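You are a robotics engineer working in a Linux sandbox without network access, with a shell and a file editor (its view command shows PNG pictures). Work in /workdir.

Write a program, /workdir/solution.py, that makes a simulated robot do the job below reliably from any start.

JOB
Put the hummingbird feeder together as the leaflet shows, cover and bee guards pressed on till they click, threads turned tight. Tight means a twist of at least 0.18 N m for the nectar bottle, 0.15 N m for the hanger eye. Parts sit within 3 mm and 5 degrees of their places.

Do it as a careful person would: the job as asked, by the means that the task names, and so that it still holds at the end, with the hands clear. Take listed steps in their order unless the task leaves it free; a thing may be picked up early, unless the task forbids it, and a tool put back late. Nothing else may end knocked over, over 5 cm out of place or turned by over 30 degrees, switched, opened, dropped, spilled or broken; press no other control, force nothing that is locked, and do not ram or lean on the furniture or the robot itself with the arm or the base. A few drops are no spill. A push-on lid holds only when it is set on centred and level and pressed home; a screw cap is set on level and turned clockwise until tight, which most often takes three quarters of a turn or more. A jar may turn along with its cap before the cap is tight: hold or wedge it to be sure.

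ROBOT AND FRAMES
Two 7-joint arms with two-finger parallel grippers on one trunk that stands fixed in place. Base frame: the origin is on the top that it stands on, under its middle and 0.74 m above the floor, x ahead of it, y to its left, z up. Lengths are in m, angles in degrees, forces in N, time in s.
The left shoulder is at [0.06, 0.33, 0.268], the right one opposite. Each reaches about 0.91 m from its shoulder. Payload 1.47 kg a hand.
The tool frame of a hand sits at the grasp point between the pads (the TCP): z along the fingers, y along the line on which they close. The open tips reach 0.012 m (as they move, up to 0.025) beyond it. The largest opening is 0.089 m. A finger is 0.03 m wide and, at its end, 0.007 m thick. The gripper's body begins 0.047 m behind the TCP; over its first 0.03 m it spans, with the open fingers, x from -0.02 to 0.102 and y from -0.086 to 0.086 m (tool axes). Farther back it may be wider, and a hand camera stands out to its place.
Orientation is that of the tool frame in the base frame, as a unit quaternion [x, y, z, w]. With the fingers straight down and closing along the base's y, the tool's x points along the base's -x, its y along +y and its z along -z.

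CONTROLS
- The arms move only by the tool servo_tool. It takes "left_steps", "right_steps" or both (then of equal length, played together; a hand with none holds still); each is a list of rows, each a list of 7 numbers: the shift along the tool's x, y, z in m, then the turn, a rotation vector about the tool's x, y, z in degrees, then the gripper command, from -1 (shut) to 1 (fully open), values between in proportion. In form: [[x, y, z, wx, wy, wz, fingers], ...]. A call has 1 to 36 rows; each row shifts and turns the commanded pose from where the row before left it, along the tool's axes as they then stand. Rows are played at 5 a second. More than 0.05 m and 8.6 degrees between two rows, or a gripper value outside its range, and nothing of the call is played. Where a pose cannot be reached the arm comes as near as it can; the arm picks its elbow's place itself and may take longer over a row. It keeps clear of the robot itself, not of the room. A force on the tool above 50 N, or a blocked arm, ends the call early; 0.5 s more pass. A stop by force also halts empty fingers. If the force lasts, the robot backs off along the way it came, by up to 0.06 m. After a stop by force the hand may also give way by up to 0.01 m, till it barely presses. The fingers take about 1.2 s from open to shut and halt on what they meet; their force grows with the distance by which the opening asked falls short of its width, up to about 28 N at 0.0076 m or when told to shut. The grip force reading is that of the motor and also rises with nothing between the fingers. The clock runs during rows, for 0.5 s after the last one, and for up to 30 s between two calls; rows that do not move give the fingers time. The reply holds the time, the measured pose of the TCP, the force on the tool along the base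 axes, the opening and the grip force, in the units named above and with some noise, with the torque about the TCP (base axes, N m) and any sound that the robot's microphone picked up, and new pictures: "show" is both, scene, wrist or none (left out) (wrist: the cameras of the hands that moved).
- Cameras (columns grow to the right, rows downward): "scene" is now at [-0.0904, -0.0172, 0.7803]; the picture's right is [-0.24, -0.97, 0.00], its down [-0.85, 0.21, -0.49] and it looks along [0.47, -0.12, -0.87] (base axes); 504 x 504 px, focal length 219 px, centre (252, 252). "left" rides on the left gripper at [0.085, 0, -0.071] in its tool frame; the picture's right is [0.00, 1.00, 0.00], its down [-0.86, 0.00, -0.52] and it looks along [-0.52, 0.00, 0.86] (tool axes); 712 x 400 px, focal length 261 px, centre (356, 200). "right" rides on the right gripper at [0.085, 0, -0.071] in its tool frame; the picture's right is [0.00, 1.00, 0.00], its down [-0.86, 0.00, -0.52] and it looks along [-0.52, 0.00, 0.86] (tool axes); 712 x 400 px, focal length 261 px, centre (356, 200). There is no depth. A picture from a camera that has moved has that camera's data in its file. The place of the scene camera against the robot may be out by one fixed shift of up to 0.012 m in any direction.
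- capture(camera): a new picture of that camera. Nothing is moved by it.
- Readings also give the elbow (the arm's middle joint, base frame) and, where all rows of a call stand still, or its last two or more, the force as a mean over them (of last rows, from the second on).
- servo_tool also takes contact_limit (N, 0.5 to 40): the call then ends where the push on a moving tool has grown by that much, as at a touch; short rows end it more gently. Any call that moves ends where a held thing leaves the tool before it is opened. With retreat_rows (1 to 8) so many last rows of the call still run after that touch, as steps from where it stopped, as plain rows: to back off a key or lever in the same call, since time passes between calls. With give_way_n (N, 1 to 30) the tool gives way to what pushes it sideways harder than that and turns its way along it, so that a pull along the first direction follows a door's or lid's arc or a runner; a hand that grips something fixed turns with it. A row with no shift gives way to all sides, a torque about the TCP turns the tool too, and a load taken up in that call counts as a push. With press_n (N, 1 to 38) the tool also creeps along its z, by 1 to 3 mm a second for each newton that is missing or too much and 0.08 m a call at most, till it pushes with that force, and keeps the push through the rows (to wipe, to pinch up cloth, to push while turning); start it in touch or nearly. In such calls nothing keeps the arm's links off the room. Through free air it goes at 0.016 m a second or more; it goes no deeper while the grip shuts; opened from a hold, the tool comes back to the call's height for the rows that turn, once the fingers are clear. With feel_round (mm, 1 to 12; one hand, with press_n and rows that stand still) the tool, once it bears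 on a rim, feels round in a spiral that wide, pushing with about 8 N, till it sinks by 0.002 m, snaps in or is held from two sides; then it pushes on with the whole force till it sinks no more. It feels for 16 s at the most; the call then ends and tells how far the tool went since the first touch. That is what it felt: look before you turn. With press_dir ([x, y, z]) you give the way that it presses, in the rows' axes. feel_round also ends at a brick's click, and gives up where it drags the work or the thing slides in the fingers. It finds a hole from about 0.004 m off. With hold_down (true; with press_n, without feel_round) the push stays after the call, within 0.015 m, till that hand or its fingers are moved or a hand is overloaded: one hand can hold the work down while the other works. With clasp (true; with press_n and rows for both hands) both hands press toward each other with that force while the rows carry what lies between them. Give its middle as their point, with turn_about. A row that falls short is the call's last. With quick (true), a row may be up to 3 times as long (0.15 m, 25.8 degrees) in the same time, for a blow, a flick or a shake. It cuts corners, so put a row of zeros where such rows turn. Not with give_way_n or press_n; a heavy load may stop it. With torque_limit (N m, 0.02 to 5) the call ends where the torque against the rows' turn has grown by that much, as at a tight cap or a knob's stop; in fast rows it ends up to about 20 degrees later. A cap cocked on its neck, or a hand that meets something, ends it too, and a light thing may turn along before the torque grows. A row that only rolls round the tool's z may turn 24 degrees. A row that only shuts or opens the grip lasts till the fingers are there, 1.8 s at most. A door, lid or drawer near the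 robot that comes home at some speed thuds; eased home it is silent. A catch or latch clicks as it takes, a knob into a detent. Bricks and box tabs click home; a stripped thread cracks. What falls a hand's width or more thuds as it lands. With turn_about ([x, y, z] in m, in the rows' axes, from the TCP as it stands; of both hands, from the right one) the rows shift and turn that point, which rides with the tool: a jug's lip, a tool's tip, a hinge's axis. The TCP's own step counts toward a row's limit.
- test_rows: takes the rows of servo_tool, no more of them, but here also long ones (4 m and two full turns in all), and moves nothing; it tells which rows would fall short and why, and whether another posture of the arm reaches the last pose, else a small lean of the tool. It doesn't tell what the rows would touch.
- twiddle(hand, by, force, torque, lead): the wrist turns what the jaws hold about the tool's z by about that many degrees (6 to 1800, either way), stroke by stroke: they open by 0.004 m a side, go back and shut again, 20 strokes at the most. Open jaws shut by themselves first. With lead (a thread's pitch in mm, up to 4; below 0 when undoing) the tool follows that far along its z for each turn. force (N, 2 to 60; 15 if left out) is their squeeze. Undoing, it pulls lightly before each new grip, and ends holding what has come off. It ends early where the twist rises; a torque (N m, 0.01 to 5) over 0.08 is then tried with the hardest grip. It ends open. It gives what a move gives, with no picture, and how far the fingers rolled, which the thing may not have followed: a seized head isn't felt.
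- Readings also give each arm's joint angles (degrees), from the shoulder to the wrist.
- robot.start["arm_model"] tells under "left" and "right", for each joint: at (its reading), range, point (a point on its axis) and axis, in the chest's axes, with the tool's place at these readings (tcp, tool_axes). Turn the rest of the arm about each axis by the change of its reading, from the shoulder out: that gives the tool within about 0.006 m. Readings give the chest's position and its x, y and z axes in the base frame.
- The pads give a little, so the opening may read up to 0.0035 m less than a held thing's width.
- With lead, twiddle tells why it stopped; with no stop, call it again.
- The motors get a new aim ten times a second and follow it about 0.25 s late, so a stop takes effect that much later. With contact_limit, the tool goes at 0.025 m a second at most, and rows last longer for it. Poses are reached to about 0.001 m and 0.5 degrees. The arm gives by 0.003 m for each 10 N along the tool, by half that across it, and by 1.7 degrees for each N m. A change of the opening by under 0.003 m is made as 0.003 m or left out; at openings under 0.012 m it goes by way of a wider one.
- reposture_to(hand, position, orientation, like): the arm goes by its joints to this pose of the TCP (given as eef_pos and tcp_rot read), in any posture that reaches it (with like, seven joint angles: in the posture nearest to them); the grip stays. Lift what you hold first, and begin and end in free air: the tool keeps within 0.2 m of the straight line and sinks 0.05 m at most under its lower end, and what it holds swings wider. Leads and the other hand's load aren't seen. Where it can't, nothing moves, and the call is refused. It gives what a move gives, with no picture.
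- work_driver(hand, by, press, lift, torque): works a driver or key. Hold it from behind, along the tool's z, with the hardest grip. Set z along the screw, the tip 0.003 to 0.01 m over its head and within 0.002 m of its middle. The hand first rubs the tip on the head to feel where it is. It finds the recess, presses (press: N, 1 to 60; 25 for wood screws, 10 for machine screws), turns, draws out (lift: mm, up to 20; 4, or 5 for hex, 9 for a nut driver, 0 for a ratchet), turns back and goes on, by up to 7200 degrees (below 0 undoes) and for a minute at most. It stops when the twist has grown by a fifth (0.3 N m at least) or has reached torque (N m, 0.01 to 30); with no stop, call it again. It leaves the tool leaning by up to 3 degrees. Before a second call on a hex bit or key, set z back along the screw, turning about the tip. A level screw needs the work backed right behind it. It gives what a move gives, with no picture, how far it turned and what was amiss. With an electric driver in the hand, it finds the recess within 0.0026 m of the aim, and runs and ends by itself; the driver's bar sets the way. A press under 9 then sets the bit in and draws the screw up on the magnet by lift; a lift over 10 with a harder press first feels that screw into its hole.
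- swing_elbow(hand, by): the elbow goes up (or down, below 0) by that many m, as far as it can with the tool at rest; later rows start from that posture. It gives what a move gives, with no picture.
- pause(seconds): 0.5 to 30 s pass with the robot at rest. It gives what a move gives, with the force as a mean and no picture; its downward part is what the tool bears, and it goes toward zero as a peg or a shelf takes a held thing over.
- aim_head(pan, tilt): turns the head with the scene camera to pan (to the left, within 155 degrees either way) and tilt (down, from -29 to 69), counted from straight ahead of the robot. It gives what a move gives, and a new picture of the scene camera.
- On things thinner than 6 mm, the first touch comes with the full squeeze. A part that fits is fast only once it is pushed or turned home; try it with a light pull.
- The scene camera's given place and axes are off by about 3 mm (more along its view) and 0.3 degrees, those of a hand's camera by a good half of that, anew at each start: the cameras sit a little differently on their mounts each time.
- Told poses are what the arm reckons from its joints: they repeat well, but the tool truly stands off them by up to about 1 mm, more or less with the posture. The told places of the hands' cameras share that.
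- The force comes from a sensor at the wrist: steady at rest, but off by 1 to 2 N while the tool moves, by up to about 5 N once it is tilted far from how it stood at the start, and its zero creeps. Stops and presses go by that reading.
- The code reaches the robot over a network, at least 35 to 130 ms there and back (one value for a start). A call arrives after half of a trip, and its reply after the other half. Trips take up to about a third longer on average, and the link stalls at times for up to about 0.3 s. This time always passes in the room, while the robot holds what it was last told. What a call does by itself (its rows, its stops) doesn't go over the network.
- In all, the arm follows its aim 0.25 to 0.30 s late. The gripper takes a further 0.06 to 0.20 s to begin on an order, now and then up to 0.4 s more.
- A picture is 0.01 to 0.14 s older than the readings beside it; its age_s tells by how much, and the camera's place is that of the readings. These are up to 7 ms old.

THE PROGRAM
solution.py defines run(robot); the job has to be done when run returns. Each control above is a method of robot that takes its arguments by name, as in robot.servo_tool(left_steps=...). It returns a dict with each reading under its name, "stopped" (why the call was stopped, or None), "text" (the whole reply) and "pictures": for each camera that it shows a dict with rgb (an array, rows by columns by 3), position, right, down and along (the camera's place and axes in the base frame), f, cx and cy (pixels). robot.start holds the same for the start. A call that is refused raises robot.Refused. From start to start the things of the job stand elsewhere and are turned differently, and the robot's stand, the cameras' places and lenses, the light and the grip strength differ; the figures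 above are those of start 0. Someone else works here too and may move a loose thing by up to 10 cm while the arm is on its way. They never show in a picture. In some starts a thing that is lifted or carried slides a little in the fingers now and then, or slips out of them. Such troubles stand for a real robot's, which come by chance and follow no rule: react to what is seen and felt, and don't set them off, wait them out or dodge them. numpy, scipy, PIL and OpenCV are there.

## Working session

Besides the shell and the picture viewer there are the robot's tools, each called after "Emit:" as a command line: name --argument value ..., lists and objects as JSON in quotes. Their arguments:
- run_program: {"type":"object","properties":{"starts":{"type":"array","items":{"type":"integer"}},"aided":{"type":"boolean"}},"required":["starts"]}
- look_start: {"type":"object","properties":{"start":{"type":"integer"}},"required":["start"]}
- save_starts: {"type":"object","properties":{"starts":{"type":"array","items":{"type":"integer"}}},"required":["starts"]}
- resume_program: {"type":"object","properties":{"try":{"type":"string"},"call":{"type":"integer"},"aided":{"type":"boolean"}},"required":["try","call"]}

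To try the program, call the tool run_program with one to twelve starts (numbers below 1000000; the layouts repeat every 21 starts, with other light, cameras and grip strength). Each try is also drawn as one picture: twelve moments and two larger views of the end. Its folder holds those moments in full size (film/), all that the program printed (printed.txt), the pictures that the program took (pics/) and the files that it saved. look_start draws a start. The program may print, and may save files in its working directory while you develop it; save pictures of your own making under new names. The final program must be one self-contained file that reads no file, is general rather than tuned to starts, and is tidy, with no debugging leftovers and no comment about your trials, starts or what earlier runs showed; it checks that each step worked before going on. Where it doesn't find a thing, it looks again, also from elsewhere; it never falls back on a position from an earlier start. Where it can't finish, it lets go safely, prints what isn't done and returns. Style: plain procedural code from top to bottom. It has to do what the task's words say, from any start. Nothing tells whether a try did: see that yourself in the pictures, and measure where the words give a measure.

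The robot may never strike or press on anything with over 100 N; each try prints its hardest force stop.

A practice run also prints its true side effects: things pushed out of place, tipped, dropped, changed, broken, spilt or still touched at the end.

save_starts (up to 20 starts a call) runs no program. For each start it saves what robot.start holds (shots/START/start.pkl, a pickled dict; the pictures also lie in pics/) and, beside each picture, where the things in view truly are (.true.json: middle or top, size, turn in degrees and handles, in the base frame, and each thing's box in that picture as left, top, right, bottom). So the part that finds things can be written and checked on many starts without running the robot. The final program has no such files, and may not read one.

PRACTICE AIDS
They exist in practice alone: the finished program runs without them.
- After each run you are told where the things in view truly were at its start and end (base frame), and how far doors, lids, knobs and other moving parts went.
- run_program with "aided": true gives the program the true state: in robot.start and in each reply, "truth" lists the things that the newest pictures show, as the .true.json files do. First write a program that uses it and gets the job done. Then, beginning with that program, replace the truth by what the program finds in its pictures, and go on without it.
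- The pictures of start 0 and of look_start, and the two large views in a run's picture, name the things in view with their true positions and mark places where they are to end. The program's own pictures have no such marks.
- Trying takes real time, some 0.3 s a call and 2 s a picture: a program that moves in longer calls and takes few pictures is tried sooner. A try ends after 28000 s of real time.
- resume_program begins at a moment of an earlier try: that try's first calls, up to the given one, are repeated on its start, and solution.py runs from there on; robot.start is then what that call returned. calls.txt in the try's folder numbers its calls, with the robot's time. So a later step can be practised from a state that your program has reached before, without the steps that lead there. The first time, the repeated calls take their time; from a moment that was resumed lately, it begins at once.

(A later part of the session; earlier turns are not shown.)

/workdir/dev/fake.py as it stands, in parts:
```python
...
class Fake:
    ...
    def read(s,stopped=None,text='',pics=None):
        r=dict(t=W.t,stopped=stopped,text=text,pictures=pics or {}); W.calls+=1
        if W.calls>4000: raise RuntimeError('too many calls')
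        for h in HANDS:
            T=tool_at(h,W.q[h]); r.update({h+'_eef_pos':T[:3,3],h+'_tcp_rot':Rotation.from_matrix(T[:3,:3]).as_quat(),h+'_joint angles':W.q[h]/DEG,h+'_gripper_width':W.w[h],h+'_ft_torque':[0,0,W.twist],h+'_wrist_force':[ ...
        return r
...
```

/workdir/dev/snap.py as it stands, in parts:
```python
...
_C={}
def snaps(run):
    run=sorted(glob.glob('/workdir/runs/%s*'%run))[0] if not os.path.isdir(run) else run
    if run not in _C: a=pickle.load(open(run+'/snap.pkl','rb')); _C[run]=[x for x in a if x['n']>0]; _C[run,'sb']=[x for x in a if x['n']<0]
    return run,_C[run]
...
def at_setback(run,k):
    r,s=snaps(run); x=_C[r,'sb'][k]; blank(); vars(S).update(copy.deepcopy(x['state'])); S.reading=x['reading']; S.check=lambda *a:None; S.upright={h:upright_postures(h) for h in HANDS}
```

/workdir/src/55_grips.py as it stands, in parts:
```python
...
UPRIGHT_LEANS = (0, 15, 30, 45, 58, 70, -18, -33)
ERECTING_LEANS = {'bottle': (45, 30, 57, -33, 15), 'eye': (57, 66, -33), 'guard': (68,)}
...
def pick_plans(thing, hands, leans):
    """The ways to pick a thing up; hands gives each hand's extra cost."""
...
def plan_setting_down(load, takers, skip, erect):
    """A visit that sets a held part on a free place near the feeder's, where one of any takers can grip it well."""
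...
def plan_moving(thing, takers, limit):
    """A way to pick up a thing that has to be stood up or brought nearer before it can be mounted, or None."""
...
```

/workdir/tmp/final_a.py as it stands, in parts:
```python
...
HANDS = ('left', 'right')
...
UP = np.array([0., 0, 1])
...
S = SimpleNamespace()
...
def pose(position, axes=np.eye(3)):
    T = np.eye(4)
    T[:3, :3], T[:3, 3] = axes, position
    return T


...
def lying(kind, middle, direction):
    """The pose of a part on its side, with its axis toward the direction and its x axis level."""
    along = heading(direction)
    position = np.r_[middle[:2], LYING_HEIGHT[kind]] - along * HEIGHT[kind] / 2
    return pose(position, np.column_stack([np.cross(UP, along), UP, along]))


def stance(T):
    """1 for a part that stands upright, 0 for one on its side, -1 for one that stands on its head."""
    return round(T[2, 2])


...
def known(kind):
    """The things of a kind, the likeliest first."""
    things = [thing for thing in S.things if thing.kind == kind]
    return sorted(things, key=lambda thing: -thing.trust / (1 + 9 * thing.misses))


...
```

```bash
cd /workdir; cat src/40_find.py src/30_view.py
```

```text
# ---------------------------------------------------------------- noticing the parts on the table

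EXACT = 9999
OVERHANG = {'green': 0.02, 'yellow': 0.015, 'white': 0.03}


def loose_count(kind):
    """How many parts of this kind should be lying about."""
    used = sum(k == kind for k, _ in S.mounted) + (S.held is not None and S.held.kind == kind)
    return (5 if kind in ('flower', 'guard') else 1) - used


def solids_of(kind, colour=None):
    """A part's solids, all of them or those of one colour; the basin's include what has been put on it."""
    pieces = [(kind, np.eye(4))] + (S.mounted if kind == 'basin' else [])
    return [carried(T, s) for k, T in pieces if colour in (None, COLOUR[k])
            for s in SOLIDS[k] + ROUND_STUD * (k == 'bottle' and colour is None)]


def coloured_area(view, kind, T, shape=None, corner=(0, 0)):
    area = silhouette(view, solids_of(kind, COLOUR[kind]), T, shape, corner)
    return area & ~silhouette(view, RING_HOLE, T, shape, corner) if kind == 'ring' else area


def grown(mask, pixels):
    return cv2.dilate(mask.astype(np.uint8), np.ones((2 * int(pixels) + 1,) * 2)) > 0


def cut_out(mask, corner, shape):
    """A window of a mask that may reach over its border."""
    shift = np.array([[1., 0, -corner[0]], [0, 1, -corner[1]]])
    return cv2.warpAffine(mask.astype(np.uint8), shift, shape[::-1], flags=cv2.INTER_NEAREST) > 0


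def mean_pixel(mask):
    return np.argwhere(mask).mean(axis=0)[::-1]


def slide_onto(view, kind, T, blob, seen, corner, rounds):
    """Slides a part over the table onto a blob; gives their overlap, the share of the part in sight, and its pose."""
    height, aim = middle_of(kind, T)[2], mean_pixel(blob) + corner
    for left in range(rounds, -1, -1):
        area = coloured_area(view, kind, T, blob.shape, corner)
        shown = area & seen
        if not blob.sum() / 4 < shown.sum() < 8 * blob.sum():
            return 0, 0, T
        if left:
            T = shifted(T, on_level(view, aim, height) - on_level(view, mean_pixel(shown) + corner, height))
    return (shown & blob).sum() / (shown | blob).sum(), shown.sum() / area.sum(), T


def has_socket(view, T):
    """Whether a red disc is dark or grey in the middle, as the cover is and the basin is not."""
    middle = sample(view.rgb[..., 0], project(view, carried(T, level_grid(0.028 * UP, 0.011, 0.002))))
    round_it = sample(view.rgb[..., 0], project(view, carried(T, circle(0.045, 0.015)[None])))
    return np.percentile(middle, 20) < 0.7 * np.median(round_it)


def has_hole(view, T):
    """Whether a white patch stands out from the table and is dark in the middle, as a flower is."""
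    def blue(points):
        return sample(view.rgb[..., 2], project(view, carried(T, points)))

    pixel = np.linalg.norm(T[:3, 3] - view.pose[:3, 3]) / view.f
    petals, round_it = (np.median(blue(circle(r, z)[None])) for r, z in ((0.01, 0.008), (0.018 + 1.5 * pixel, 0.004)))
    return blue(level_grid(0.008 * UP, 0.003, 0.001)).min() < 0.75 * petals and petals > 1.12 * round_it


def centred_on_ring(view, T):
    """The feeder's pose near T at which its ring lies best on the green in a picture, and the share of it that does."""
    offsets, green = level_grid(np.zeros(3), 0.075, 0.003).reshape(-1, 1, 3), colour_mask(view, 'green')
    on, off = (sample(green, project(view, T[:3, 3] + offsets + circle(r, 0.013, 48)), 0) for r in (0.0875, 0.1))
    shares = (on * (1 - off)).mean(axis=1)
    return shifted(T, offsets[shares.argmax(), 0]), shares.max()


def explain(view, kinds, blob, seen, corner):
    """The part that looks most like a blob, or None."""
    fits, pixel = [], mean_pixel(blob) + corner
    for kind in kinds:
        T = upright(on_level(view, pixel, HEIGHT[kind] / 2) * [1, 1, 0])
        fit = slide_onto(view, kind, T, blob, seen, corner, 4)
        if kind in ('basin', 'cover') and 'cover' in kinds and has_socket(view, fit[2]) != (kind == 'cover'):
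            continue
        if kind == 'basin' and S.mounted:
            T, share = centred_on_ring(view, fit[2])
            fit = fit[0], fit[1] * (share > 0.35), T
        if kind != 'flower' or has_hole(view, fit[2]):
            fits.append((fit, kind))
        if kind in ('bottle', 'eye'):
            middle, direction = on_level(view, pixel, LYING_HEIGHT[kind]), 0
            for turns in (np.arange(0, 360, 30), np.array([-10, 0, 10, 170, 180, 190]), np.arange(-6, 7, 3)):
                tries = [slide_onto(view, kind, lying(kind, middle, direction + turn * DEG), blob, seen, corner, 2)
                         for turn in turns]
                fit = max(tries, key=lambda tried: tried[0])
                middle, direction = middle_of(kind, fit[2]), yaw_of(fit[2][:3, 2])
            fits.append((fit, kind))
    if fits:
        (overlap, share, T), kind = max(fits, key=lambda fit: fit[0][0])
        distance = np.linalg.norm(T[:3, 3] - view.pose[:3, 3])
        steep = view.pose[2, 3] > (0.42 if kind == 'flower' else 0.25) * distance
        alike = overlap > 0.3 and share > 0.35 if kind == 'ring' else overlap > 0.45 and share > 0.5
        if alike and steep and inside_table(middle_of(kind, T)) > -0.015:
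            sharpness = view.f / distance
            return SimpleNamespace(kind=kind, pose=T, trust=overlap ** 2 * share ** 3 * sharpness, misses=0)


def flower_on_edge(view, pixel, area):
    """A white speck near where a flower has fallen is taken for that flower on its edge."""
    spot = on_level(view, pixel, 0.02)
    distance = np.linalg.norm(spot - view.pose[:3, 3])
    sized = 60 < area * (distance / view.f / MM) ** 2 < 600
    if sized and flat_distance(spot, S.falls['flower']) < 0.15 and in_plain_sight(view, spot):
        return SimpleNamespace(kind='flower', pose=lying('flower', spot, 0), trust=1 / distance, misses=0)


def parts_in(view, kinds, mask, seen):
    """The parts of these kinds that the blobs of a mask can be taken for."""
    kinds = [kind for kind in kinds if loose_count(kind) > 0]
    size = 2 * int(0.7 + (0.016 if 'ring' in kinds else 0.003) * view.f / (view.pose[2, 3] + 0.1)) + 1
    joined = cv2.morphologyEx(mask.astype(np.uint8), cv2.MORPH_CLOSE, np.ones((size, size)))
    count, labels, boxes, middles = cv2.connectedComponentsWithStats(joined)
    found = []
    for label in range(1, count * bool(kinds)):
        x, y, width, height, area = boxes[label]
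        distance = np.linalg.norm(on_level(view, middles[label], 0) - view.pose[:3, 3])
        if area < max(3, (0.5 * min(RADIUS[kind] for kind in kinds) * view.f / distance) ** 2):
            continue
        margin = max(width, height) + 3
        corner, shape = np.array([x, y]) - margin, (height + 2 * margin, width + 2 * margin)
        blob, in_sight = cut_out(labels == label, corner, shape), cut_out(seen, corner, shape)
        if 'ring' not in kinds:
            blob = ndimage.binary_fill_holes(blob)
        if (blob & in_sight).any():
            found.append(explain(view, kinds, blob & in_sight, in_sight, corner))
            if not found[-1] and 'flower' in kinds and 'flower' in S.falls:
                found.append(flower_on_edge(view, middles[label], area))
    return [thing for thing in found if thing]


def in_plain_sight(view, points):
    """Which points of the table a camera looks down on steeply enough, and from near enough."""
    to = points - view.pose[:3, 3]
    distance = np.linalg.norm(to, axis=-1)
    inside = (np.abs(project(view, points) / view.centre - 1) < 0.93).all(axis=-1)
    return inside & (-to[..., 2] > 0.55 * distance) & (distance < view.f / 215)


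def notice(view):
    """Brings the list of things up to date with a picture, and notes in it what it shows."""
    seen, view.sightings = ~view.hidden, []
    if S.held is not None:
        seen &= ~grown(silhouette(view, solids_of(S.held.kind), tool(S.held.hand) @ S.held.pose), view.f / 40)
    view.clear = seen.copy()
    view.cells = in_plain_sight(view, S.cells) & (sample(seen, project(view, S.cells)[None], 0)[0] > 0.9)
    S.seen |= view.cells
    for kinds in (('basin', 'cover', 'bottle'), ('ring',), ('moat',), ('guard', 'eye'), ('flower',)):
        colour = COLOUR[kinds[0]]
        mask = colour_mask(view, colour) & seen
        mask &= grown(view.tabletop, 0.2 * view.f) if colour == 'red' else view.inside > -OVERHANG[colour]
        for thing in [thing for thing in S.things if thing.kind in kinds]:
            area = coloured_area(view, thing.kind, thing.pose)
            whole = np.abs(project(view, thing.pose[:3, 3]) / view.centre - 1).max() < 0.9 and seen[area].all()
            if whole and area.sum() > 25 and not (mask & area).sum() > 0.04 * area.sum():
                forget(thing)
        for new in parts_in(view, kinds, mask, seen):
            view.sightings.append(new)
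            enter(new)
        for thing in S.things:
            if thing.kind in kinds and thing.kind != 'ring':
                seen &= ~grown(silhouette(view, solids_of(thing.kind), thing.pose), 1 + view.f / 150)
    drop_surplus()


def known(kind):
    """The things of a kind, the likeliest first."""
    things = [thing for thing in S.things if thing.kind == kind]
    return sorted(things, key=lambda thing: -thing.trust / (1 + 9 * thing.misses))


def drop_surplus():
    """Forgets poor sightings of a kind of part when all of that kind have been seen much better."""
    for kind in COLOUR:
        count, things = loose_count(kind), known(kind)
        for thing in things[count:]:
            if thing.trust < min([1200 if count else np.inf] + [other.trust for other in things[:count]]) / 4:
                forget(thing)


def forget(thing):
    S.things = [other for other in S.things if other is not thing]


def enter(new):
    """Adds a sighting to the list, unless the thing has been seen better and has not moved since."""
    def apart(old):
        return flat_distance(middle_of(old.kind, old.pose), middle_of(new.kind, new.pose))

    def overlaps(old):
        small, large = sorted([RADIUS[old.kind], RADIUS[new.kind]])
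        return COLOUR[old.kind] == COLOUR[new.kind] and apart(old) < max(0.025, large + small / 2)

    same = [old for old in S.things if overlaps(old)]
    if all(new.trust > old.trust or (new.kind == old.kind and apart(old) > 0.01 + 3 / new.trust) for old in same):
        new.misses = max([old.misses for old in same], default=0)
        S.things = [old for old in S.things if not overlaps(old)] + [new]


# ---------------------------------------------------------------- pictures

CAMERA_MOUNT = pose([0.085, 0, -0.071], np.array([[0, 1, 0], [-0.85627, 0, -0.51653], [-0.51653, 0, 0.85627]]).T)
MASK_STEP = 4


def project(view, points):
    d = (np.asarray(points) - view.pose[:3, 3]) @ view.pose[:3, :3]
    return view.centre + view.f * d[..., :2] / np.maximum(d[..., 2:], 1e-3)


def rays(view, pixels):
    """Unit vectors through pixels (column, row)."""
    d = (pixels - view.centre) / view.f @ view.pose[:3, :2].T + view.pose[:3, 2]
    return d / np.linalg.norm(d, axis=-1, keepdims=True)


def on_level(view, pixels, z):
    """Where the rays through pixels come down to the height z."""
    d = rays(view, np.asarray(pixels, float))
    return view.pose[:3, 3] + d * (z - view.pose[2, 3]) / np.minimum(d[..., 2:], -1e-3)


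def sample(image, pixels, outside=None):
    """An image's values at a two-dimensional array of pixels; beyond its border, outside or else the border's."""
    pixels = np.clip(pixels, -9, 9999).astype(np.float32)
    border = cv2.BORDER_REPLICATE if outside is None else cv2.BORDER_CONSTANT
    return cv2.remap(image.astype(np.float32, copy=False), pixels, None, cv2.INTER_LINEAR, borderMode=border,
                     borderValue=float(outside or 0))


def level_grid(middle, half, step):
    """A square of points round a middle, at its height; x grows with the row and y with the column."""
    ticks = np.arange(-half, half + step / 2, step)
    x, y = np.meshgrid(ticks, ticks, indexing='ij')
    return np.stack([x, y, 0 * x], -1) + middle


def hits_spheres(origin, directions, spheres):
    to = (spheres[:, :3] - origin).astype(np.float32)
    cone = np.sqrt(np.maximum((to ** 2).sum(axis=1) - spheres[:, 3] ** 2, 0)).astype(np.float32)
    return (directions.astype(np.float32) @ to.T > cone).any(axis=-1)


def hits_faces(origins, directions, faces, margin=0.0):
    """Which rays pass through the convex body with these faces before they reach the table."""
    height = origins @ faces[:, :3].T + faces[:, 3] - margin
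    rate = directions @ faces[:, :3].T
    at = -height / np.where(rate == 0, 1e-9, rate)
    enter = np.where(rate < 0, at, 0).max(axis=-1)
    leave = np.where(rate >= 0, at, 9).min(axis=-1)
    return enter < np.minimum(leave, origins[..., 2] / np.maximum(-directions[..., 2], 1e-3))


def silhouette(view, solids, T, shape=None, corner=(0, 0)):
    """The pixels that convex solids at the pose T cover, in the picture or in a window of it."""
    mask = np.zeros(shape or view.rgb.shape[:2], np.uint8)
    for points in solids:
        points = carried(T, points)
        points = points[(points - view.pose[:3, 3]) @ view.pose[:3, 2] > 0.015]
        if len(points) > 2:
            pixels = np.clip(project(view, points) - corner, -9999, 9999)
            cv2.fillConvexPoly(mask, cv2.convexHull(np.round(pixels * 8).astype(np.int32)), 1, shift=3)
    return mask.astype(bool)


def read_view(camera, picture):
    """A picture with its camera's pose, what the robot hides in it, and its colours relative to the table's."""
    view = SimpleNamespace(camera=camera, f=picture['f'], centre=np.array([picture['cx'], picture['cy']]) - 0.5,
                           rgb=np.asarray(picture['rgb'], np.float32))
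    spheres = [FIXED_SPHERES] + [standing_spheres(hand, joints(hand)) for hand in HANDS if hand != camera]
    if camera in HANDS:
        view.tool = tool(camera)
        view.pose = view.tool @ S.mount[camera]
        centres, radii, _ = arm_spheres(camera, joints(camera), finger_spheres(opening(camera)))
        spheres.append(np.column_stack([centres[0], radii]))
    else:
        view.pose = pose(picture['position'], np.array([picture['right'], picture['down'], picture['along']]).T)
    origin, spheres = view.pose[:3, 3], np.vstack(spheres)
    spheres[:, 3] += np.minimum(0.02 * np.linalg.norm(spheres[:, :3] - origin, axis=1), 0.012)
    spheres = spheres[np.linalg.norm(spheres[:, :3] - origin, axis=1) > spheres[:, 3] + 0.02]
    rows, columns = view.rgb.shape[:2]
    pixels = np.stack(np.meshgrid(np.arange(0, columns, MASK_STEP), np.arange(0, rows, MASK_STEP)), -1) + 1.5
    directions = rays(view, pixels)
    hidden = hits_spheres(origin, directions, spheres)
    if S.leaflet is not None:
        hidden |= hits_faces(origin, directions, leaflet_faces(S.leaflet), 0.012)
    coarse = cv2.resize(view.rgb, hidden.shape[::-1], interpolation=cv2.INTER_AREA)
    greyish = (coarse.min(axis=2) > 40) & (coarse.max(axis=2) < 1.45 * coarse.min(axis=2))
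    inside = inside_table(on_level(view, pixels, 0.01))
    tabletop = ~hidden & (inside > 0.003)
    greys = coarse[greyish & tabletop]
    if len(greys) > 30:
        S.table_colour[camera] = np.median(greys / greys.mean(axis=1)[:, None], axis=0) * np.median(greys)
    view.rgb = view.rgb / S.table_colour[camera].astype(np.float32)
    view.brightest = 255 / S.table_colour[camera][2]
    view.hidden, view.tabletop, view.inside = (image.repeat(MASK_STEP, 0).repeat(MASK_STEP, 1)
                                               for image in (hidden, tabletop, inside))
    return view


def strength(view, colour):
    """A mix of the colour channels that is high on things of this colour and low on the table."""
    weights = {'red': (1, -1, 0), 'green': (-1, 1.5, -0.5), 'yellow': (0, 1, -1), 'white': (0, 0, 1)}[colour]
    return view.rgb @ np.array(weights, np.float32)


def colour_mask(view, colour):
    red, green, blue = np.moveaxis(cv2.GaussianBlur(view.rgb, (0, 0), 0.6) + 0.08, 2, 0)
    if colour == 'red':
        return (red > 1.25 * green) & (green < 1.25 * blue + 0.1 * (red - green))
    if colour == 'green':
        return (green > 1.07 * red) & (green > 1.05 * blue)
    if colour == 'yellow':
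        return (green > 1.3 * blue) & (red > 0.98 * green) & (red < 2 * green)
    plain = (view.tabletop & (np.abs(red - green) + np.abs(green - blue) < 0.1 * green)).astype(np.float32)
    size = (int(view.f * 0.07 / view.pose[2, 3]) | 1,) * 2
    ground = cv2.blur(blue * plain, size) / (cv2.blur(plain, size) + 1e-4)
    least = np.clip((ground + 0.08 + view.brightest) / 2, 1.08 * ground, 1.17 * ground)
    return (blue > least) & (blue > 0.8) & (red < 1.2 * blue) & (ground > 0)
```

```bash
cd /workdir; cat dev/snap.py; cat dev/harness.py; ls runs | tail -30; grep -n "Setback\|NEW\|> mount\|> shift\|> set_down" runs/043_start170/log.txt | tail -70 | cut -c1-200
```

```text
exec(open('/workdir/dev/load.py').read())
import copy, os
_C={}
def snaps(run):
    run=sorted(glob.glob('/workdir/runs/%s*'%run))[0] if not os.path.isdir(run) else run
    if run not in _C: a=pickle.load(open(run+'/snap.pkl','rb')); _C[run]=[x for x in a if x['n']>0]; _C[run,'sb']=[x for x in a if x['n']<0]
    return run,_C[run]
def png(run,n):
    run,s=snaps(run); return sorted(glob.glob(run+'/pics/*.png'),key=lambda f:int(os.path.basename(f).split('_')[0]))[-len(s):][n-1]
def restore(run,n,log=False):
    r,s=snaps(run); x=s[n-1]; up=getattr(S,'upright',None); blank()
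    vars(S).update(copy.deepcopy(x['state'])); S.reading=x['reading']
    S.cells=level_grid(np.zeros(3),1.2,0.025).reshape(-1,3); S.cells=S.cells[inside_table(S.cells)>0.01]
    if len(S.seen)!=len(S.cells): S.seen=np.zeros(len(S.cells),bool)
    S.log=(lambda *a: print(*a)) if log else (lambda *a:None); S.check=lambda *a:None
    S.upright=up or {h:upright_postures(h) for h in HANDS}
    pic=dict(x['pic']); pic['rgb']=cv2.imread(png(run,n))[...,::-1].copy()
    v=read_view(x['cam'],pic); v.raw=pic['rgb']; v.truth=x['truth']
    return v
def at_setback(run,k):
    r,s=snaps(run); x=_C[r,'sb'][k]; blank(); vars(S).update(copy.deepcopy(x['state'])); S.reading=x['reading']; S.check=lambda *a:None; S.upright={h:upright_postures(h) for h in HANDS}


# ================================================================ development harness
import pickle, copy, time, traceback, os
_SHORT={'feeder basin':'basin','perch ring':'ring','feeder flower':'flower','ant moat':'moat','feeder cover':'cover','bee guard':'guard','nectar bottle':'bottle','hanger eye':'eye','leaflet':'leaflet'}
_LOG=open('log.txt','w'); _SNAP=[]; _TR={'list':[]}; _N={'pic':0,'call':0}
def _fmt(x):
    if isinstance(x,np.ndarray): return np.array2string(x,precision=1 if np.abs(x).max(initial=0)>9 else 2,suppress_small=True,max_line_width=200,separator=',').replace(' ','')
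    if isinstance(x,(float,np.floating)): return '%.3g'%x if abs(x)<10 else '%.1f'%x
    if isinstance(x,(list,tuple)): return '('+' '.join(map(_fmt,x))+')'
    return str(x)
def _log(*a):
    print('%6.1f c%d p%d'%(S.reading['t'],_N['call'],_N['pic']),*map(_fmt,a),file=_LOG,flush=True)
def _near(kind,p):
    c=[t for t in _TR['list'] if _SHORT.get(t['name'])==kind]
    return min(c,key=lambda t:np.linalg.norm(np.array(t['centre'])-p)) if c else None
def _check(what,x):
    if what in('gripped',): _log(what,x.kind,'w',opening(S.last_hand)/MM,'tcp',tool(S.last_hand)[:3,3]/MM,'F',S.reading[S.last_hand+'_grasp_force'])
    if what=='load':
        p=middle_of(x.kind,tool(x.hand)@x.pose); t=_near(x.kind,p)
        if t: _log('   true-believed load (tool axes)',(np.array(t['centre'])-p)@tool(x.hand)[:3,:3]/MM,'tilt',t.get('tilt'))
    if what=='feeder':
        t=_near('basin',x[:3,3]); c=_near('cover',x[:3,3])
        if t: _log('   true-believed feeder',(np.array(t['centre'])-x[:3,3])[:2]/MM, 'cover' ,c and (np.array(c['centre'])-x[:3,3])[:2]/MM, c and wrapped((c['yaw']+90)*DEG-yaw_of(x[:3,0]),FIFTH)/DEG)
    if what=='hover':
        h=S.held.hand; _log('hover err',((tool(h)@S.held.pose)-x)[:2,3]/MM)
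S.log=_log; S.check=_check
_CALLS=[]; _KNOWN=[]
def _news():
    b=_near('basin',np.zeros(3))
    for t in _TR['list']:
        k=_SHORT.get(t['name']); p=np.array(t['centre'])
        if k is None or any(k==a and np.linalg.norm(p-q)<0.006 for a,q in _KNOWN): continue
        if S.held is not None and k==S.held.kind and np.linalg.norm(p-tool(S.held.hand)[:3,3])<0.12: continue
        _KNOWN.append((k,p)); on=b is not None and k!='basin' and flat_distance(p,b['centre'])<0.05 and (t.get('tilt') or 0)<3
        if getattr(S,'begun',0) and not on: _log('NEW',k,p/MM,'tilt',t.get('tilt'))
class _Robot:
    def __init__(self,r): self.r=r; self.start=r.start; self.Refused=r.Refused
    def __getattr__(self,n):
        f=getattr(self.r,n)
        def call(**k):
            _N['call']+=1; out=f(**k)
            if out.get('truth') is not None and out.get('pictures'): _TR['list']=out['truth']; _news()
            if 'left_joint angles' in out: _CALLS.append((n,k,{a:b for a,b in out.items() if a not in('pictures','truth')}))
            if out.get('stopped') and 'as was asked' not in out['stopped'] and 'amount asked' not in out['stopped']: _log('STOP',n,out['stopped'])
            if S.held is not None and 'left_gripper_width' in out:
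                w=out[S.held.hand+'_gripper_width']
                if abs(w-_N.get('w',w))>0.0008 and _N.get('id')==id(S.held): _log('WIDTH',n,_N['w']/MM,w/MM)
                _N['w']=w; _N['id']=id(S.held)
            for l in out.get('text','').split('\n'):
                if 'heard' in l or 'short' in l: _log('TEXT',l[:200])
            for cam,p in (out.get('pictures') or {}).items():
                _N['pic']+=1; p['_n']=_N['pic']
                rd={a:b for a,b in (out if 't' in out and 'left_eef_pos' in out else S.reading).items() if a not in('pictures','text','truth')}
                st={a:copy.deepcopy(b) for a,b in vars(S).items() if a not in('robot','log','check','reading','upright','cells','random')}
                _SNAP.append(dict(n=_N['pic'],call=_N['call'],cam=cam,pic={a:b for a,b in p.items() if a!='rgb'},reading=rd,state=st,truth=out.get('truth')))
            return out
        return call
def _wrap(name,show):
    f=globals()[name]
    def g(*a,**k):
        _log('>',name,*show(*a,**k)); S.begun=getattr(S,'begun',0) or name=='mount'
        try: return f(*a,**k)
        except Setback as e:
            if not getattr(e,'told',0): _log('SETBACK',e); e.told=1; _SNAP.append(dict(n=-1,state={a:copy.deepcopy(b) for a,b in vars(S).items() if a not in('robot','log','check','upright','reading')},reading={a:b for a,b in S.reading.items() if a!='pictures'}))
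            raise
    globals()[name]=g
_wrap('pick_up',lambda t,p:(t.kind,t.pose[:2,3],p.hand,'lean',p.lean,'cost',p.cost,p.postures[0]/DEG))
_wrap('set_down',lambda t,e:(list(t),e)); _wrap('put_on',lambda:(S.held.kind,S.held.hand)); _wrap('search',lambda k:(k,)); _wrap('mount',lambda k:(k,'=========',[(t.kind[:2],*np.round(t.pose[:2,3]*100).astype(int).tolist()) for t in S.things] if not S.mounted else '')); _wrap('recover',lambda:()); _wrap('clear_round',lambda t:(t.kind,)); _wrap('look_closer',lambda t:(t.kind,t.pose[:2,3])); _wrap('shift',lambda t,h,l=None:(t.kind,l))
_wrap('follow',lambda h,p:(h,len(p)-1,p[-1]/DEG))
_run=run
def run(robot):
    t0=time.process_time()
    try: _run(_Robot(robot))
    except Exception:
        print(traceback.format_exc()[-1500:]); print(traceback.format_exc(),file=_LOG)
    _log('END cpu',time.process_time()-t0); print('t',S.reading['t'],'calls',_N['call'],'pics',_N['pic'],'cpu %.0f'%(time.process_time()-t0))
    pickle.dump(_SNAP,open('snap.pkl','wb')); pickle.dump(_CALLS,open('calls.pkl','wb'))
036_start153
036_start154
036_start155
036_start156
036_start157
036_start158
036_start159
036_start160
036_start161
036_start162
036_start163
036_start164
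037_start158
038_start158
039_start158
040_start158
041_start0
042_start0
043_start165
043_start166
043_start167
043_start168
043_start169
043_start170
043_start171
043_start172
043_start173
043_start174
043_start175
043_start176
7:  40.0 c32 p13 > mount ring ========= ((ri 64 12) (mo 87 19) (gu 38 16) (gu 38 24) (gu 51 28) (fl 50 22) (fl 65 29) (fl 74 36) (fl 80 6) (ey 22 38) (fl 32 25) (bo 24 32) (ba 35 4) (gu -1 22) (gu 18 
21:  89.4 c58 p17 > mount cover ========= 
32: 114.8 c75 p19 > mount cover ========= 
48: 152.2 c99 p22 > mount flower ========= 
62: 193.8 c128 p25 > mount flower ========= 
63: 193.8 c128 p25 > shift flower inf
70: 221.2 c146 p27 > set_down (left right) True
74: 243.9 c161 p28 NEW flower [350.,-151.,4.] tilt 0
86: 274.0 c181 p31 > mount flower ========= 
101: 316.1 c209 p34 > mount flower ========= 
116: 363.1 c239 p37 > mount flower ========= 
130: 404.5 c266 p40 > mount guard ========= 
147: 437.6 c290 p43 > mount guard ========= 
164: 471.8 c314 p46 > mount guard ========= 
181: 507.2 c338 p49 > mount guard ========= 
190: 524.5 c351 p50 NEW guard [161.,5.,7.] tilt 180
191: 524.5 c351 p51 > mount guard ========= 
197: 531.3 c358 p53 > mount guard ========= 
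198: 531.3 c358 p53 > shift guard inf
203: 550.8 c361 p54 > mount guard ========= 
204: 550.8 c361 p54 > shift bottle None
209: 569.7 c371 p55 > set_down (left right) True
211: 587.0 c382 p56 > shift guard inf
215: 618.7 c392 p56 NEW bottle [351.,-149.,76.] tilt 0
220: 624.1 c397 p58 > mount guard ========= 
221: 624.1 c397 p58 > shift guard 2.1
227: 647.2 c409 p59 > set_down (left right) True
235: 657.9 c416 p59 NEW guard [30.,-73.,8.] tilt 90
236: 657.9 c416 p60 > mount guard ========= 
237: 657.9 c416 p60 > shift guard inf
242: 676.3 c419 p61 > mount guard ========= 
243: 676.3 c419 p61 > shift guard inf
248: 694.3 c422 p62 > mount guard ========= 
249: 694.3 c422 p62 > shift guard inf
254: 712.6 c425 p63 > mount guard ========= 
255: 712.6 c425 p63 > shift guard inf
260: 727.3 c428 p64 > mount guard ========= 
261: 727.3 c428 p64 > shift guard inf
266: 742.0 c431 p65 > mount guard ========= 
267: 742.0 c431 p65 > shift guard inf
272: 758.8 c434 p66 > mount guard ========= 
273: 758.8 c434 p66 > shift guard inf
278: 777.1 c437 p67 > mount guard ========= 
279: 777.1 c437 p67 > shift guard inf
284: 795.1 c440 p68 > mount guard ========= 
285: 795.1 c440 p68 > shift guard inf
290: 813.5 c443 p69 > mount guard ========= 
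291: 813.5 c443 p69 > shift guard inf
```

```bash
cd /workdir; cat src/10_arm.py
```

```text
# ---------------------------------------------------------------- the arms

SHOULDER = {'left': np.array([0.06, 0.33, 0.268]), 'right': np.array([0.06, -0.33, 0.268])}
JOINT_SIGN = {'left': np.array([-1, 1, -1, 1, -1, 1, -1.]), 'right': np.ones(7)}
JOINT_MIN = np.radians([-175, -116, -175, -3, -175, -95, -175])
JOINT_MAX = np.radians([175, 118, 175, 181, 175, 178, 175])
JOINT_AXIS = [2, 1, 2, 1, 2, 1, 2]
JOINT_STEP = np.array([[0, 0, 0], [0, 0, 0], [0, 0, 0], [0.0525, 0, 0.293], [-0.0775, 0, 0.3425], [0, 0, 0],
                       [-0.076, 0, 0.097]])
FLANGE_TO_TCP = 0.1498
TOOL_FLIP = np.diag([-1., -1, 1])
WIDE_OPEN = 0.0888


def link_frames(hand, q):
    """Origins (n, 8, 3) and axes (n, 8, 3, 3) of the seven links and the tool, for postures q (n, 7)."""
    q = np.atleast_2d(q) * JOINT_SIGN[hand]
    P, R = np.zeros((len(q), 8, 3)), np.zeros((len(q), 8, 3, 3))
    p, r = SHOULDER[hand], np.eye(3)
    for j in range(7):
        p = p + r @ JOINT_STEP[j]
        r = r @ turn_about_axis(JOINT_AXIS[j], q[:, j])
        P[:, j], R[:, j] = p, r
    P[:, 7], R[:, 7] = p + r[:, :, 2] * FLANGE_TO_TCP, r @ TOOL_FLIP
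    return P, R


def tool_at(hand, q):
    P, R = link_frames(hand, q)
    return pose(P[0, 7], R[0, 7])


def postures_for(hand, T):
    """The postures that put the tool at T, sampled along the last joint."""
    q7 = np.radians(np.arange(-174, 174.1, 1.5))
    R6 = T[:3, :3] @ TOOL_FLIP @ turn_about_axis(2, -q7)
    wrist = T[:3, 3] - T[:3, 2] * FLANGE_TO_TCP - R6 @ JOINT_STEP[6] - SHOULDER[hand]
    upper, fore = JOINT_STEP[3], JOINT_STEP[4]
    a, b = np.linalg.norm(upper), np.linalg.norm(fore)
    cosine = ((wrist ** 2).sum(axis=1) - a * a - b * b) / (2 * a * b)
    ok = np.abs(cosine) < 1
    q7, R6, wrist = q7[ok], R6[ok], wrist[ok]
    q4 = np.arccos(cosine[ok]) + np.arctan2(upper[0], upper[2]) - np.arctan2(fore[0], fore[2])
    R4 = turn_about_axis(1, q4)
    w5 = np.einsum('nji,j->ni', R4, upper) + fore
    w6 = np.einsum('nji,nj->ni', R6, wrist)
    sine = -w6[:, 1] / w5[:, 0]
    ok = np.abs(sine) < 1
    found = []
    for q5 in (np.arcsin(sine[ok]), np.pi - np.arcsin(sine[ok])):
        q6 = np.arctan2(w5[ok, 0] * np.cos(q5), w5[ok, 2]) - np.arctan2(w6[ok, 0], w6[ok, 2])
        R3 = R6[ok] @ (R4[ok] @ turn_about_axis(2, q5) @ turn_about_axis(1, q6)).transpose(0, 2, 1)
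        for s in (1, -1):
            q2 = s * np.arccos(np.clip(R3[:, 2, 2], -1, 1))
            q1 = np.arctan2(s * R3[:, 1, 2], s * R3[:, 0, 2])
            q3 = np.arctan2(s * R3[:, 2, 1], -s * R3[:, 2, 0])
            found.append(np.column_stack([q1, q2, q3, q4[ok], q5, q6, q7[ok]]))
    q = (np.vstack(found) * JOINT_SIGN[hand] - JOINT_MIN) % (2 * np.pi) + JOINT_MIN
    return q[(q < JOINT_MAX).all(axis=1)]


def steered(hand, q, T):
    """The postures that the least joint motion takes postures q (n, 7) to with the tool at T; 99 where it fails."""
    for left in (3, 2, 1, 0):
        P, R = link_frames(hand, q)
        error = np.hstack([(T[:3, 3] - P[:, 7]) / 0.3, np.cross(R[:, 7], T[:3, :3], axisa=1, axisb=0).sum(axis=1) / 2])
        missed = np.abs(error).max(axis=1) > (0.001 if left else 0.01)
        if not left or not missed.any():
            return np.where(missed[:, None], 99, q)
        axes = R[:, np.arange(7), :, JOINT_AXIS].transpose(1, 0, 2) * JOINT_SIGN[hand][:, None]
        J = np.concatenate([np.cross(axes, P[:, 7:] - P[:, :7]) / 0.3, axes], axis=2)
        q = q + (J @ np.linalg.solve(J.transpose(0, 2, 1) @ J + 0.001 * np.eye(6), error[..., None]))[..., 0]


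def tip_reach(opening):
    """How far the fingertips stand beyond the TCP."""
    return np.sqrt(0.055 ** 2 - (opening - 0.0178) ** 2 / 4) - 0.030


def chain(*knots):
    """Spheres (x, y, z, radius) strung along a line through such knots, which are given in mm."""
    knots = np.array(knots, float)
    parts = [knots[:1]]
    for a, b in zip(knots, knots[1:]):
        n = int(np.ceil(np.linalg.norm(b[:3] - a[:3]) / min(a[3], b[3])))
        parts.append(np.linspace(a, b, n + 1)[1:])
    return np.vstack(parts) * MM


LINK_SPHERES = [
    chain((0, 0, -75, 52), (0, -25, 0, 54), (0, 30, 0, 54)),
    chain((0, 78, -5, 48), (0, 72, 100, 48), (0, 0, 110, 52), (0, 0, 190, 50)),
    chain((5, 5, 235, 50), (52, 25, 293, 50), (52, -30, 293, 50)),
    chain((0, -65, 0, 46), (-70, -60, 60, 44), (-77, -15, 95, 50), (-77, 0, 170, 46)),
    chain((0, 0, -130, 46), (0, 0, -100, 46), (0, -45, -60, 40), (0, -45, 0, 42)),
    chain((0, 15, 0, 46), (-76, 0, -5, 46), (-76, 0, 70, 42)),
]
HAND_SPHERES = np.vstack([chain((0, 0, -135, 40), (0, -22, -104, 38), (0, 22, -104, 38)),
                          chain((0, -40, -68, 23), (0, 40, -68, 23)), chain((0, -32, -163, 26), (0, 32, -163, 26)),
                          chain((-45, -6, -93, 13), (-45, 6, -93, 13), (-45, 6, -108, 13), (-45, -6, -108, 13)),
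                          chain((40, 0, -110, 14), (68, 0, -90, 14)), chain((83, 0, -76, 26))])
FIXED_SPHERES = np.vstack(
    [chain((0, 0, 15, 48), (0, 0, 70, 42), (-5, 0, 125, 22), (-150, 0, 740, 20)), chain((-130, 0, 820, 70)),
     chain((30, 0, 90, 28), (-65, 0, 80, 32))]
    + [chain((60, y, -12, 66), (60, y, 50, 52), (60, y, 140, 52), (60, y, 268, 66)) for y in (330, -330)]
    + [chain((-15, y, 30, 28)) for y in (330, -330)])


def finger_spheres(opening):
    """Spheres round both fingers and their links, in the tool's frame."""
    tip, half = tip_reach(opening) / MM, opening / 2 / MM
    one = [(x, half + 3.5, tip - back, 5) for x in (-11, 0, 11) for back in (4, 13)]
    one += [(x, half + 5, tip - 25, 8) for x in (-8, 8)]
    one += [(0, half + 10, tip - 42, 17), (0, 0.75 * half + 30, tip - 68, 22)]
    return np.vstack([one, np.array(one) * [1, -1, 1, 1]]) * MM


def arm_spheres(hand, q, tool_spheres):
    """Centres (n, m, 3), radii (m) and link numbers (m) of an arm's spheres and of those that ride on its tool."""
    P, R = link_frames(hand, q)
    mirror = [1, JOINT_SIGN[hand][0], 1, 1]
    groups = [(j, spheres * mirror) for j, spheres in enumerate(LINK_SPHERES)] + [(7, tool_spheres)]
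    centres = [P[:, j, None] + spheres[:, :3] @ R[:, j].transpose(0, 2, 1) for j, spheres in groups]
    return (np.concatenate(centres, axis=1), np.concatenate([spheres[:, 3] for _, spheres in groups]),
            np.concatenate([np.full(len(spheres), j) for j, spheres in groups]))


def standing_spheres(hand, q):
    centres, radii, _ = arm_spheres(hand, q, np.vstack([HAND_SPHERES, finger_spheres(WIDE_OPEN)]))
    return np.column_stack([centres[0], radii])


def joints(hand):
    return np.radians(S.reading[hand + '_joint angles'])


def tool(hand):
    return pose(S.reading[hand + '_eef_pos'], Rotation.from_quat(S.reading[hand + '_tcp_rot']).as_matrix())


def opening(hand):
    return S.reading[hand + '_gripper_width']
```

```bash
cd /workdir; sed -n 181,250p runs/043_start170/log.txt | cut -c1-220; cat > tmp/t170.py <<'EOF'
import os; os.chdir('/workdir/dev')
exec(open('/workdir/dev/snap.py').read())
import time
r,s=snaps('043_start170'); print(len(_C[r,'sb']))
at_setback('043_start170',1)
print([(t.kind,np.round(t.pose[:3,3]*1000).tolist(),stance(t.pose),round(t.trust),t.misses) for t in S.things])
for t in known('guard'):
    leans = UPRIGHT_LEANS if stance(t.pose) > 0 else {*ERECTING_LEANS[t.kind], 66, 30, 15, 0}
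    P=list(pick_plans(t,{h:0 for h in HANDS},leans))
    print(t.pose[:3,3],len(P),sorted({(p.hand,p.lean) for p in P}), sorted(round(p.cost,2) for p in P)[:8])
EOF
python tmp/t170.py
```

```text
 507.2 c338 p49 > mount guard ========= 
 507.2 c338 p49 > pick_up guard [0.18,0.03] left lean 0 cost 0.0956 [65.4,-16.9,-1.6,159.1,-0.7,37.9,-61.5]
 509.7 c339 p49 > follow left 1 [65.4,-16.9,-1.6,159.1,-0.7,37.9,-61.5]
 512.0 c342 p50 examine guard (([181.8,27.2] 0.85 0.968) ([181.8,27.2] 0.85 0.968))
 518.4 c345 p50 gripped guard w 15.7 tcp [182.3,27.3,28.] F 28.2
 519.4 c347 p50 STOP servo_tool stopped in row 3 (left hand): the held thing left the tool; the commanded pose is now the measured one
 519.4 c347 p50 WIDTH servo_tool 15.7 0
 521.5 c348 p50 SETBACK the guard slipped
 521.5 c348 p50 > recover
 524.5 c351 p50 NEW guard [161.,5.,7.] tilt 180
 524.5 c351 p51 > mount guard ========= 
 524.5 c351 p51 > pick_up guard [0.16,0.01] left lean 0 cost 0.124 [69.3,-16.4,2.,158.6,0.9,37.8,-19.5]
 526.6 c352 p51 > follow left 1 [69.3,-16.4,2.,158.6,0.9,37.8,-19.5]
 529.1 c355 p52 examine guard (([160.9,4.3] 0.902 0.894) ([160.9,4.3] 0.902 0.895))
 529.1 c355 p52 SETBACK the guard lies otherwise than it seemed
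 529.1 c355 p52 > recover
 531.3 c358 p53 > mount guard ========= 
 531.3 c358 p53 > shift guard inf
 531.3 c358 p53 > look_closer guard [0.16,0.]
 531.3 c358 p53 > clear_round guard
 531.3 c358 p53 SETBACK the guard is out of reach
 531.3 c358 p53 > recover
 550.8 c361 p54 > mount guard ========= 
 550.8 c361 p54 > shift bottle None
 550.8 c361 p54 > pick_up bottle [0.24,0.32] left lean 45 cost 0.785 [53.,2.3,7.2,138.7,-19.,81.4,163.5]
 554.3 c362 p54 > follow left 2 [53.,2.3,7.2,138.7,-19.,81.4,163.5]
 560.6 c366 p55 examine bottle (([235.8,323.3] 0.94 0.979) ([235.8,323.3] 0.94 0.979))
 567.5 c369 p55 gripped bottle w 51.9 tcp [240.9,233.8,39.] F 27.2
 569.7 c371 p55 > set_down (left right) True
 569.7 c371 p55 > follow left 2 [45.5,12.2,0.1,120.2,62.2,47.9,67.5]
 587.0 c382 p56 > shift guard inf
 587.0 c382 p56 > pick_up guard [-0.,0.22] right lean 0 cost 2.07 [100.5,25.5,-1.1,106.1,0.7,48.5,99.]
 604.8 c383 p56 > follow left 2 [140.,-43.6,0.,111.6,0.,112.1,72.8]
 610.0 c386 p56 > follow right 3 [100.5,25.5,-1.1,106.1,0.7,48.5,99.]
 618.7 c392 p56 NEW bottle [351.,-149.,76.] tilt 0
 618.7 c392 p57 examine guard (([-4.9,219.4] 0.933 0.991) ([-4.9,219.4] 0.933 0.991))
 618.7 c393 p57 TEXT right hand out of reach, approached as far as the arm can: row 1 (row 1: the arm would meet the robot's body; short by 0.023 m and 0.0 degrees)
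 620.4 c393 p57 SETBACK the right arm did not get through
 620.4 c393 p57 > recover
 624.1 c397 p58 > mount guard ========= 
 624.1 c397 p58 > shift guard 2.1
 624.1 c397 p58 > pick_up guard [-0.,0.22] left lean -33 cost 1.27 [124.2,-22.1,-0.9,162.2,-1.8,72.9,-1.5]
 631.3 c398 p58 > follow right 2 [56.,0.9,0.,110.6,0.,68.5,98.2]
 635.2 c400 p58 > follow left 1 [124.2,-22.1,-0.9,162.2,-1.8,72.9,-1.5]
 639.1 c404 p59 examine guard (([-5.3,219.5] 1 0.962))
 645.0 c407 p59 gripped guard w 15.9 tcp [-6.8,217.8,32.2] F 28.1
 647.2 c409 p59 > set_down (left right) True
 647.2 c409 p59 > follow right 1 [14.,0.7,0.,94.5,0.,84.8,98.3]
 650.0 c410 p59 > follow left 2 [25.5,42.8,-0.5,72.2,-2.4,98.1,-4.5]
 652.5 c412 p59 STOP reposture_to stopped (left hand): the held thing left the tool; the commanded pose is now the measured one
 652.5 c412 p59 WIDTH reposture_to 15.9 0
 652.5 c412 p59 TEXT heard: thud
 655.0 c413 p59 SETBACK the guard slipped
 655.0 c413 p59 > recover
 657.9 c416 p59 NEW guard [30.,-73.,8.] tilt 90
 657.9 c416 p60 > mount guard ========= 
 657.9 c416 p60 > shift guard inf
 657.9 c416 p60 > look_closer guard [0.16,0.]
 657.9 c416 p60 > clear_round guard
 657.9 c416 p60 SETBACK the guard is out of reach
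 657.9 c416 p60 > recover
 676.3 c419 p61 > mount guard ========= 
 676.3 c419 p61 > shift guard inf
 676.3 c419 p61 > look_closer guard [0.16,0.]
 676.3 c419 p61 > clear_round guard
 676.3 c419 p61 SETBACK the guard is out of reach
 676.3 c419 p61 > recover
 694.3 c422 p62 > mount guard ========= 
 694.3 c422 p62 > shift guard inf
 694.3 c422 p62 > look_closer guard [0.16,0.]
16
[('guard', [-5.0, 220.0, -0.0], 1, 717, 0), ('bottle', [236.0, 322.0, 26.0], 0, 768, 0), ('moat', [876.0, 194.0, -0.0], 1, 924, 0), ('eye', [220.0, 381.0, 11.0], 0, 966, 0), ('basin', [348.0, 42.0, 0.0], 1, 9999, 0)]
[-0.005  0.22  -0.   ] 265 [('left', -33), ('left', -18), ('left', 0), ('left', 15), ('left', 30), ('left', 45), ('left', 58), ('right', -33), ('right', -18), ('right', 0), ('right', 15), ('right', 30), ('right', 45), ('right', 58)] [np.float64(1.17), np.float64(1.2), np.float64(1.23), np.float64(1.26), np.float64(1.28), np.float64(1.3), np.float64(1.35), np.float64(1.47)]
```

```bash
cd /workdir; cat > tmp/t170.py <<'EOF'
import os; os.chdir('/workdir/dev')
exec(open('/workdir/dev/snap.py').read())
import time
r,s=snaps('043_start170'); print(len(_C[r,'sb']))
at_setback('043_start170',3)
print([(t.kind,np.round(t.pose[:3,3]*1000).tolist(),stance(t.pose),round(t.trust),t.misses) for t in S.things])
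t=known('guard')[0]
leans = {*ERECTING_LEANS[t.kind], 66, 30, 15, 0}
P=list(pick_plans(t,{h:0 for h in HANDS},leans))
print(t.pose[:3,3],len(P),sorted({(p.hand,p.lean) for p in P}), sorted(round(p.cost,2) for p in P)[:8])
for lean in (0,30,66,68):
    for p in P:
        if p.lean==lean:
            print(lean,p.hand,np.round(p.load.pose[:3,2],2), plan_setting_down(p.load,HANDS,[t],False) is not None, plan_setting_down(p.load,[],[t],False) is not None); break
# in the open
for spot in ([0.45,-0.2,0],[0.3,-0.25,0]):
  for T in (pose(np.array(spot)+0.014*UP,np.diag([1.,-1,-1])), lying('guard',np.array(spot,float),0.3)):
    th=SimpleNamespace(kind='guard',pose=T,trust=9999,misses=0)
    S.things=[x for x in S.things if x.kind!='guard']+[th]
    P=list(pick_plans(th,{h:0 for h in HANDS},leans))
    print(spot,stance(T),len(P),sorted({(p.hand,p.lean) for p in P}))
    pl=plan_moving(th,HANDS,np.inf); print('  ',pl and (pl.hand,pl.lean,pl.erect,round(pl.cost,2),np.round(pl.load.pose[:3,2],2)))
EOF
python tmp/t170.py; grep -n "def measure\b" -A32 src/45_measure.py
```

```text
16
[('guard', [-5.0, 220.0, -0.0], 1, 717, 0), ('bottle', [236.0, 322.0, 26.0], 0, 768, 0), ('moat', [876.0, 194.0, -0.0], 1, 924, 0), ('eye', [220.0, 381.0, 11.0], 0, 966, 0), ('basin', [348.0, 42.0, 0.0], 1, 9999, 0), ('guard', [161.0, 4.0, 14.0], -1, 9999, 1)]
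[0.161 0.004 0.014] 110 [('left', 0), ('left', 15), ('left', 30), ('left', 66), ('left', 68), ('right', 0), ('right', 15), ('right', 30), ('right', 66), ('right', 68)] [np.float64(0.89), np.float64(0.91), np.float64(0.92), np.float64(0.94), np.float64(0.95), np.float64(1.0), np.float64(1.04), np.float64(1.09)]
0 left [ 0. -0.  1.] False False
30 left [-0.5  -0.    0.87] False False
66 left [-0.91  0.    0.41] False True
68 left [-0.93 -0.    0.37] False True
[0.45, -0.2, 0] -1 10 [('left', 66), ('left', 68), ('right', 66), ('right', 68)]
   None
[0.45, -0.2, 0] 0 0 []
   None
[0.3, -0.25, 0] -1 109 [('left', 0), ('left', 15), ('left', 30), ('left', 66), ('left', 68), ('right', 0), ('right', 15), ('right', 30), ('right', 66), ('right', 68)]
   None
[0.3, -0.25, 0] 0 8 [('left', 0), ('left', 15), ('right', 0), ('right', 15)]
   None
189:def measure(view, kind, T, reach):
190-    """The exact pose of a part that is within reach of the pose T in a close picture, and how well it fits.
191-
192-    The x axis of a ring runs along a spoke, of a cover through a port, of a flower along a petal, and of an
193-    eye across its loop."""
194-    image = strength(view, COLOUR[kind])
195-    if kind == 'flower':
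196-        offset, contrast = find_dot(view, image, T @ pose(8 * MM * UP), 5.1 * MM, reach)
197-        rim = sample(image, project(view, carried(T, offset + [circle(r, 8 * MM, 360) for r in (0.014, 0.015)])))
198-        return T @ upright(offset, np.angle(rim.sum(axis=0) @ np.exp(5j * DEG * np.arange(360))) / 5), contrast
199-    if kind == 'guard':
200-        return measure_guard(view, image, T, reach)
201-    T, share = fit_resting(view, image, kind, T, reach)
202-    if kind == 'ring':
203-        T = turned_to_peak(T, round_profile(view, image, T, (0.072, 0.075, 0.078), 5 * MM), 1.5)
204-    if kind == 'cover':
205-        T = turned_to_peak(T, port_profile(view, T), 1)
206-    if kind == 'eye' and stance(T):
207-        loop = np.array([[np.cos(a), 0, np.sin(a)] for a in np.linspace(0, np.pi, 19)]) * 0.0123 + 0.0395 * UP
208-        turns = [T @ upright([0, 0, 0], turn * DEG) for turn in range(-90, 90, 5)]
209-        brass = np.minimum(image, 0.3)
210-        T = max(turns, key=lambda P: sample(brass, project(view, carried(P, loop[None]))).sum())
211-    return T, share
212-
213-
214-def measure_hanging(view, load):
215-    """How a ring or basin that is held by its rim hangs in the tool's frame, and how well that fits the picture."""
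216-    solids, pads = [carried(load.gripped, s) for s in SOLIDS[load.kind]], (tip_reach(load.width) - 0.005) * UP
217-    image, spread = strength(view, COLOUR[load.kind]), [0.002, 0.001, 0.0004, 0.1, 0.08, 0.02]
218-    fits = [fit_outline(view, solids, image, nudged(view.tool, np.r_[0, 0, 0, sag * DEG, 0, 0], pads), spread, pads)
219-            for sag in (0, -6, 6, -12, 12, -18, 18)]
220-    T, share = max(fits, key=lambda fit: fit[1])
221-    return np.linalg.inv(view.tool) @ T @ load.gripped, share
```

```bash
cd /workdir; grep -H "slipped\|slid in" runs/0{19,22,23,27,34,35,43}_*/log.txt | awk '{print $1,$5,$6,$7,$8}' | sed 's/runs\///;s/\/log.txt:/ /' | awk '{print}' | head -80; echo; grep -H "NEW" runs/0{22,23,27,34,35,43}_*/log.txt | grep -v "tilt 0$" | grep "guard\|flower\|moat\|cover\|ring" | sed 's/runs\///;s/\/log.txt:/ /' | cut -c1-110
```

```text
019_start93  SETBACK the moat slipped
022_start100  SETBACK the ring slipped
022_start101  SETBACK the eye slipped
022_start99  SETBACK the guard slipped
023_start112  SETBACK the eye slipped
023_start113  SETBACK the flower slipped
023_start113  SETBACK the flower slipped
023_start117  SETBACK the moat slid
023_start117  SETBACK the eye slipped
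023_start119  SETBACK the flower slid
034_start136  SETBACK the flower slipped
034_start136  SETBACK the flower slipped
035_start133  SETBACK the eye slipped
035_start133  SETBACK the eye slid
035_start148  SETBACK the bottle slipped
043_start166  SETBACK the flower slipped
043_start168  SETBACK the eye slid
043_start170  SETBACK the cover slipped
043_start170  SETBACK the guard slipped
043_start170  SETBACK the guard slipped
043_start171  SETBACK the bottle slid
043_start171  SETBACK the bottle slid
043_start175  SETBACK the cover slipped

022_start96  682.4 c481 p62 NEW ring [204.,663.,55.] tilt 10
022_start96  682.4 c481 p62 NEW flower [239.,699.,74.] tilt 10
022_start96  682.4 c481 p62 NEW flower [164.,656.,90.] tilt 10
022_start96  682.4 c481 p62 NEW flower [203.,620.,88.] tilt 10
022_start96  682.4 c481 p62 NEW flower [250.,646.,78.] tilt 10
022_start96  682.4 c481 p62 NEW flower [185.,705.,82.] tilt 10
022_start96  682.4 c481 p62 NEW cover [208.,664.,81.] tilt 10
022_start96  682.4 c481 p62 NEW guard [240.,699.,85.] tilt 10
022_start96  682.4 c481 p62 NEW guard [205.,620.,99.] tilt 10
022_start96  682.4 c481 p62 NEW guard [165.,657.,101.] tilt 10
022_start96  682.4 c481 p62 NEW guard [251.,646.,89.] tilt 10
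022_start96  682.4 c481 p62 NEW guard [187.,706.,93.] tilt 10
022_start99  479.7 c329 p50 NEW guard [269.,-121.,9.] tilt 149
023_start113  269.8 c181 p32 NEW flower [271.,165.,14.] tilt 90
034_start136  254.1 c166 p27 NEW flower [448.,189.,4.] tilt 180
034_start136  323.1 c214 p33 NEW flower [351.,106.,42.] tilt 180
034_start136  365.0 c241 p36 NEW flower [344.,106.,42.] tilt 180
034_start136  964.6 c592 p64 NEW flower [333.,92.,42.] tilt 180
034_start136 1179.5 c733 p72 NEW flower [325.,82.,42.] tilt 180
043_start166  260.1 c176 p30 NEW flower [435.,-162.,17.] tilt 50
043_start170  524.5 c351 p50 NEW guard [161.,5.,7.] tilt 180
043_start170  657.9 c416 p59 NEW guard [30.,-73.,8.] tilt 90
```

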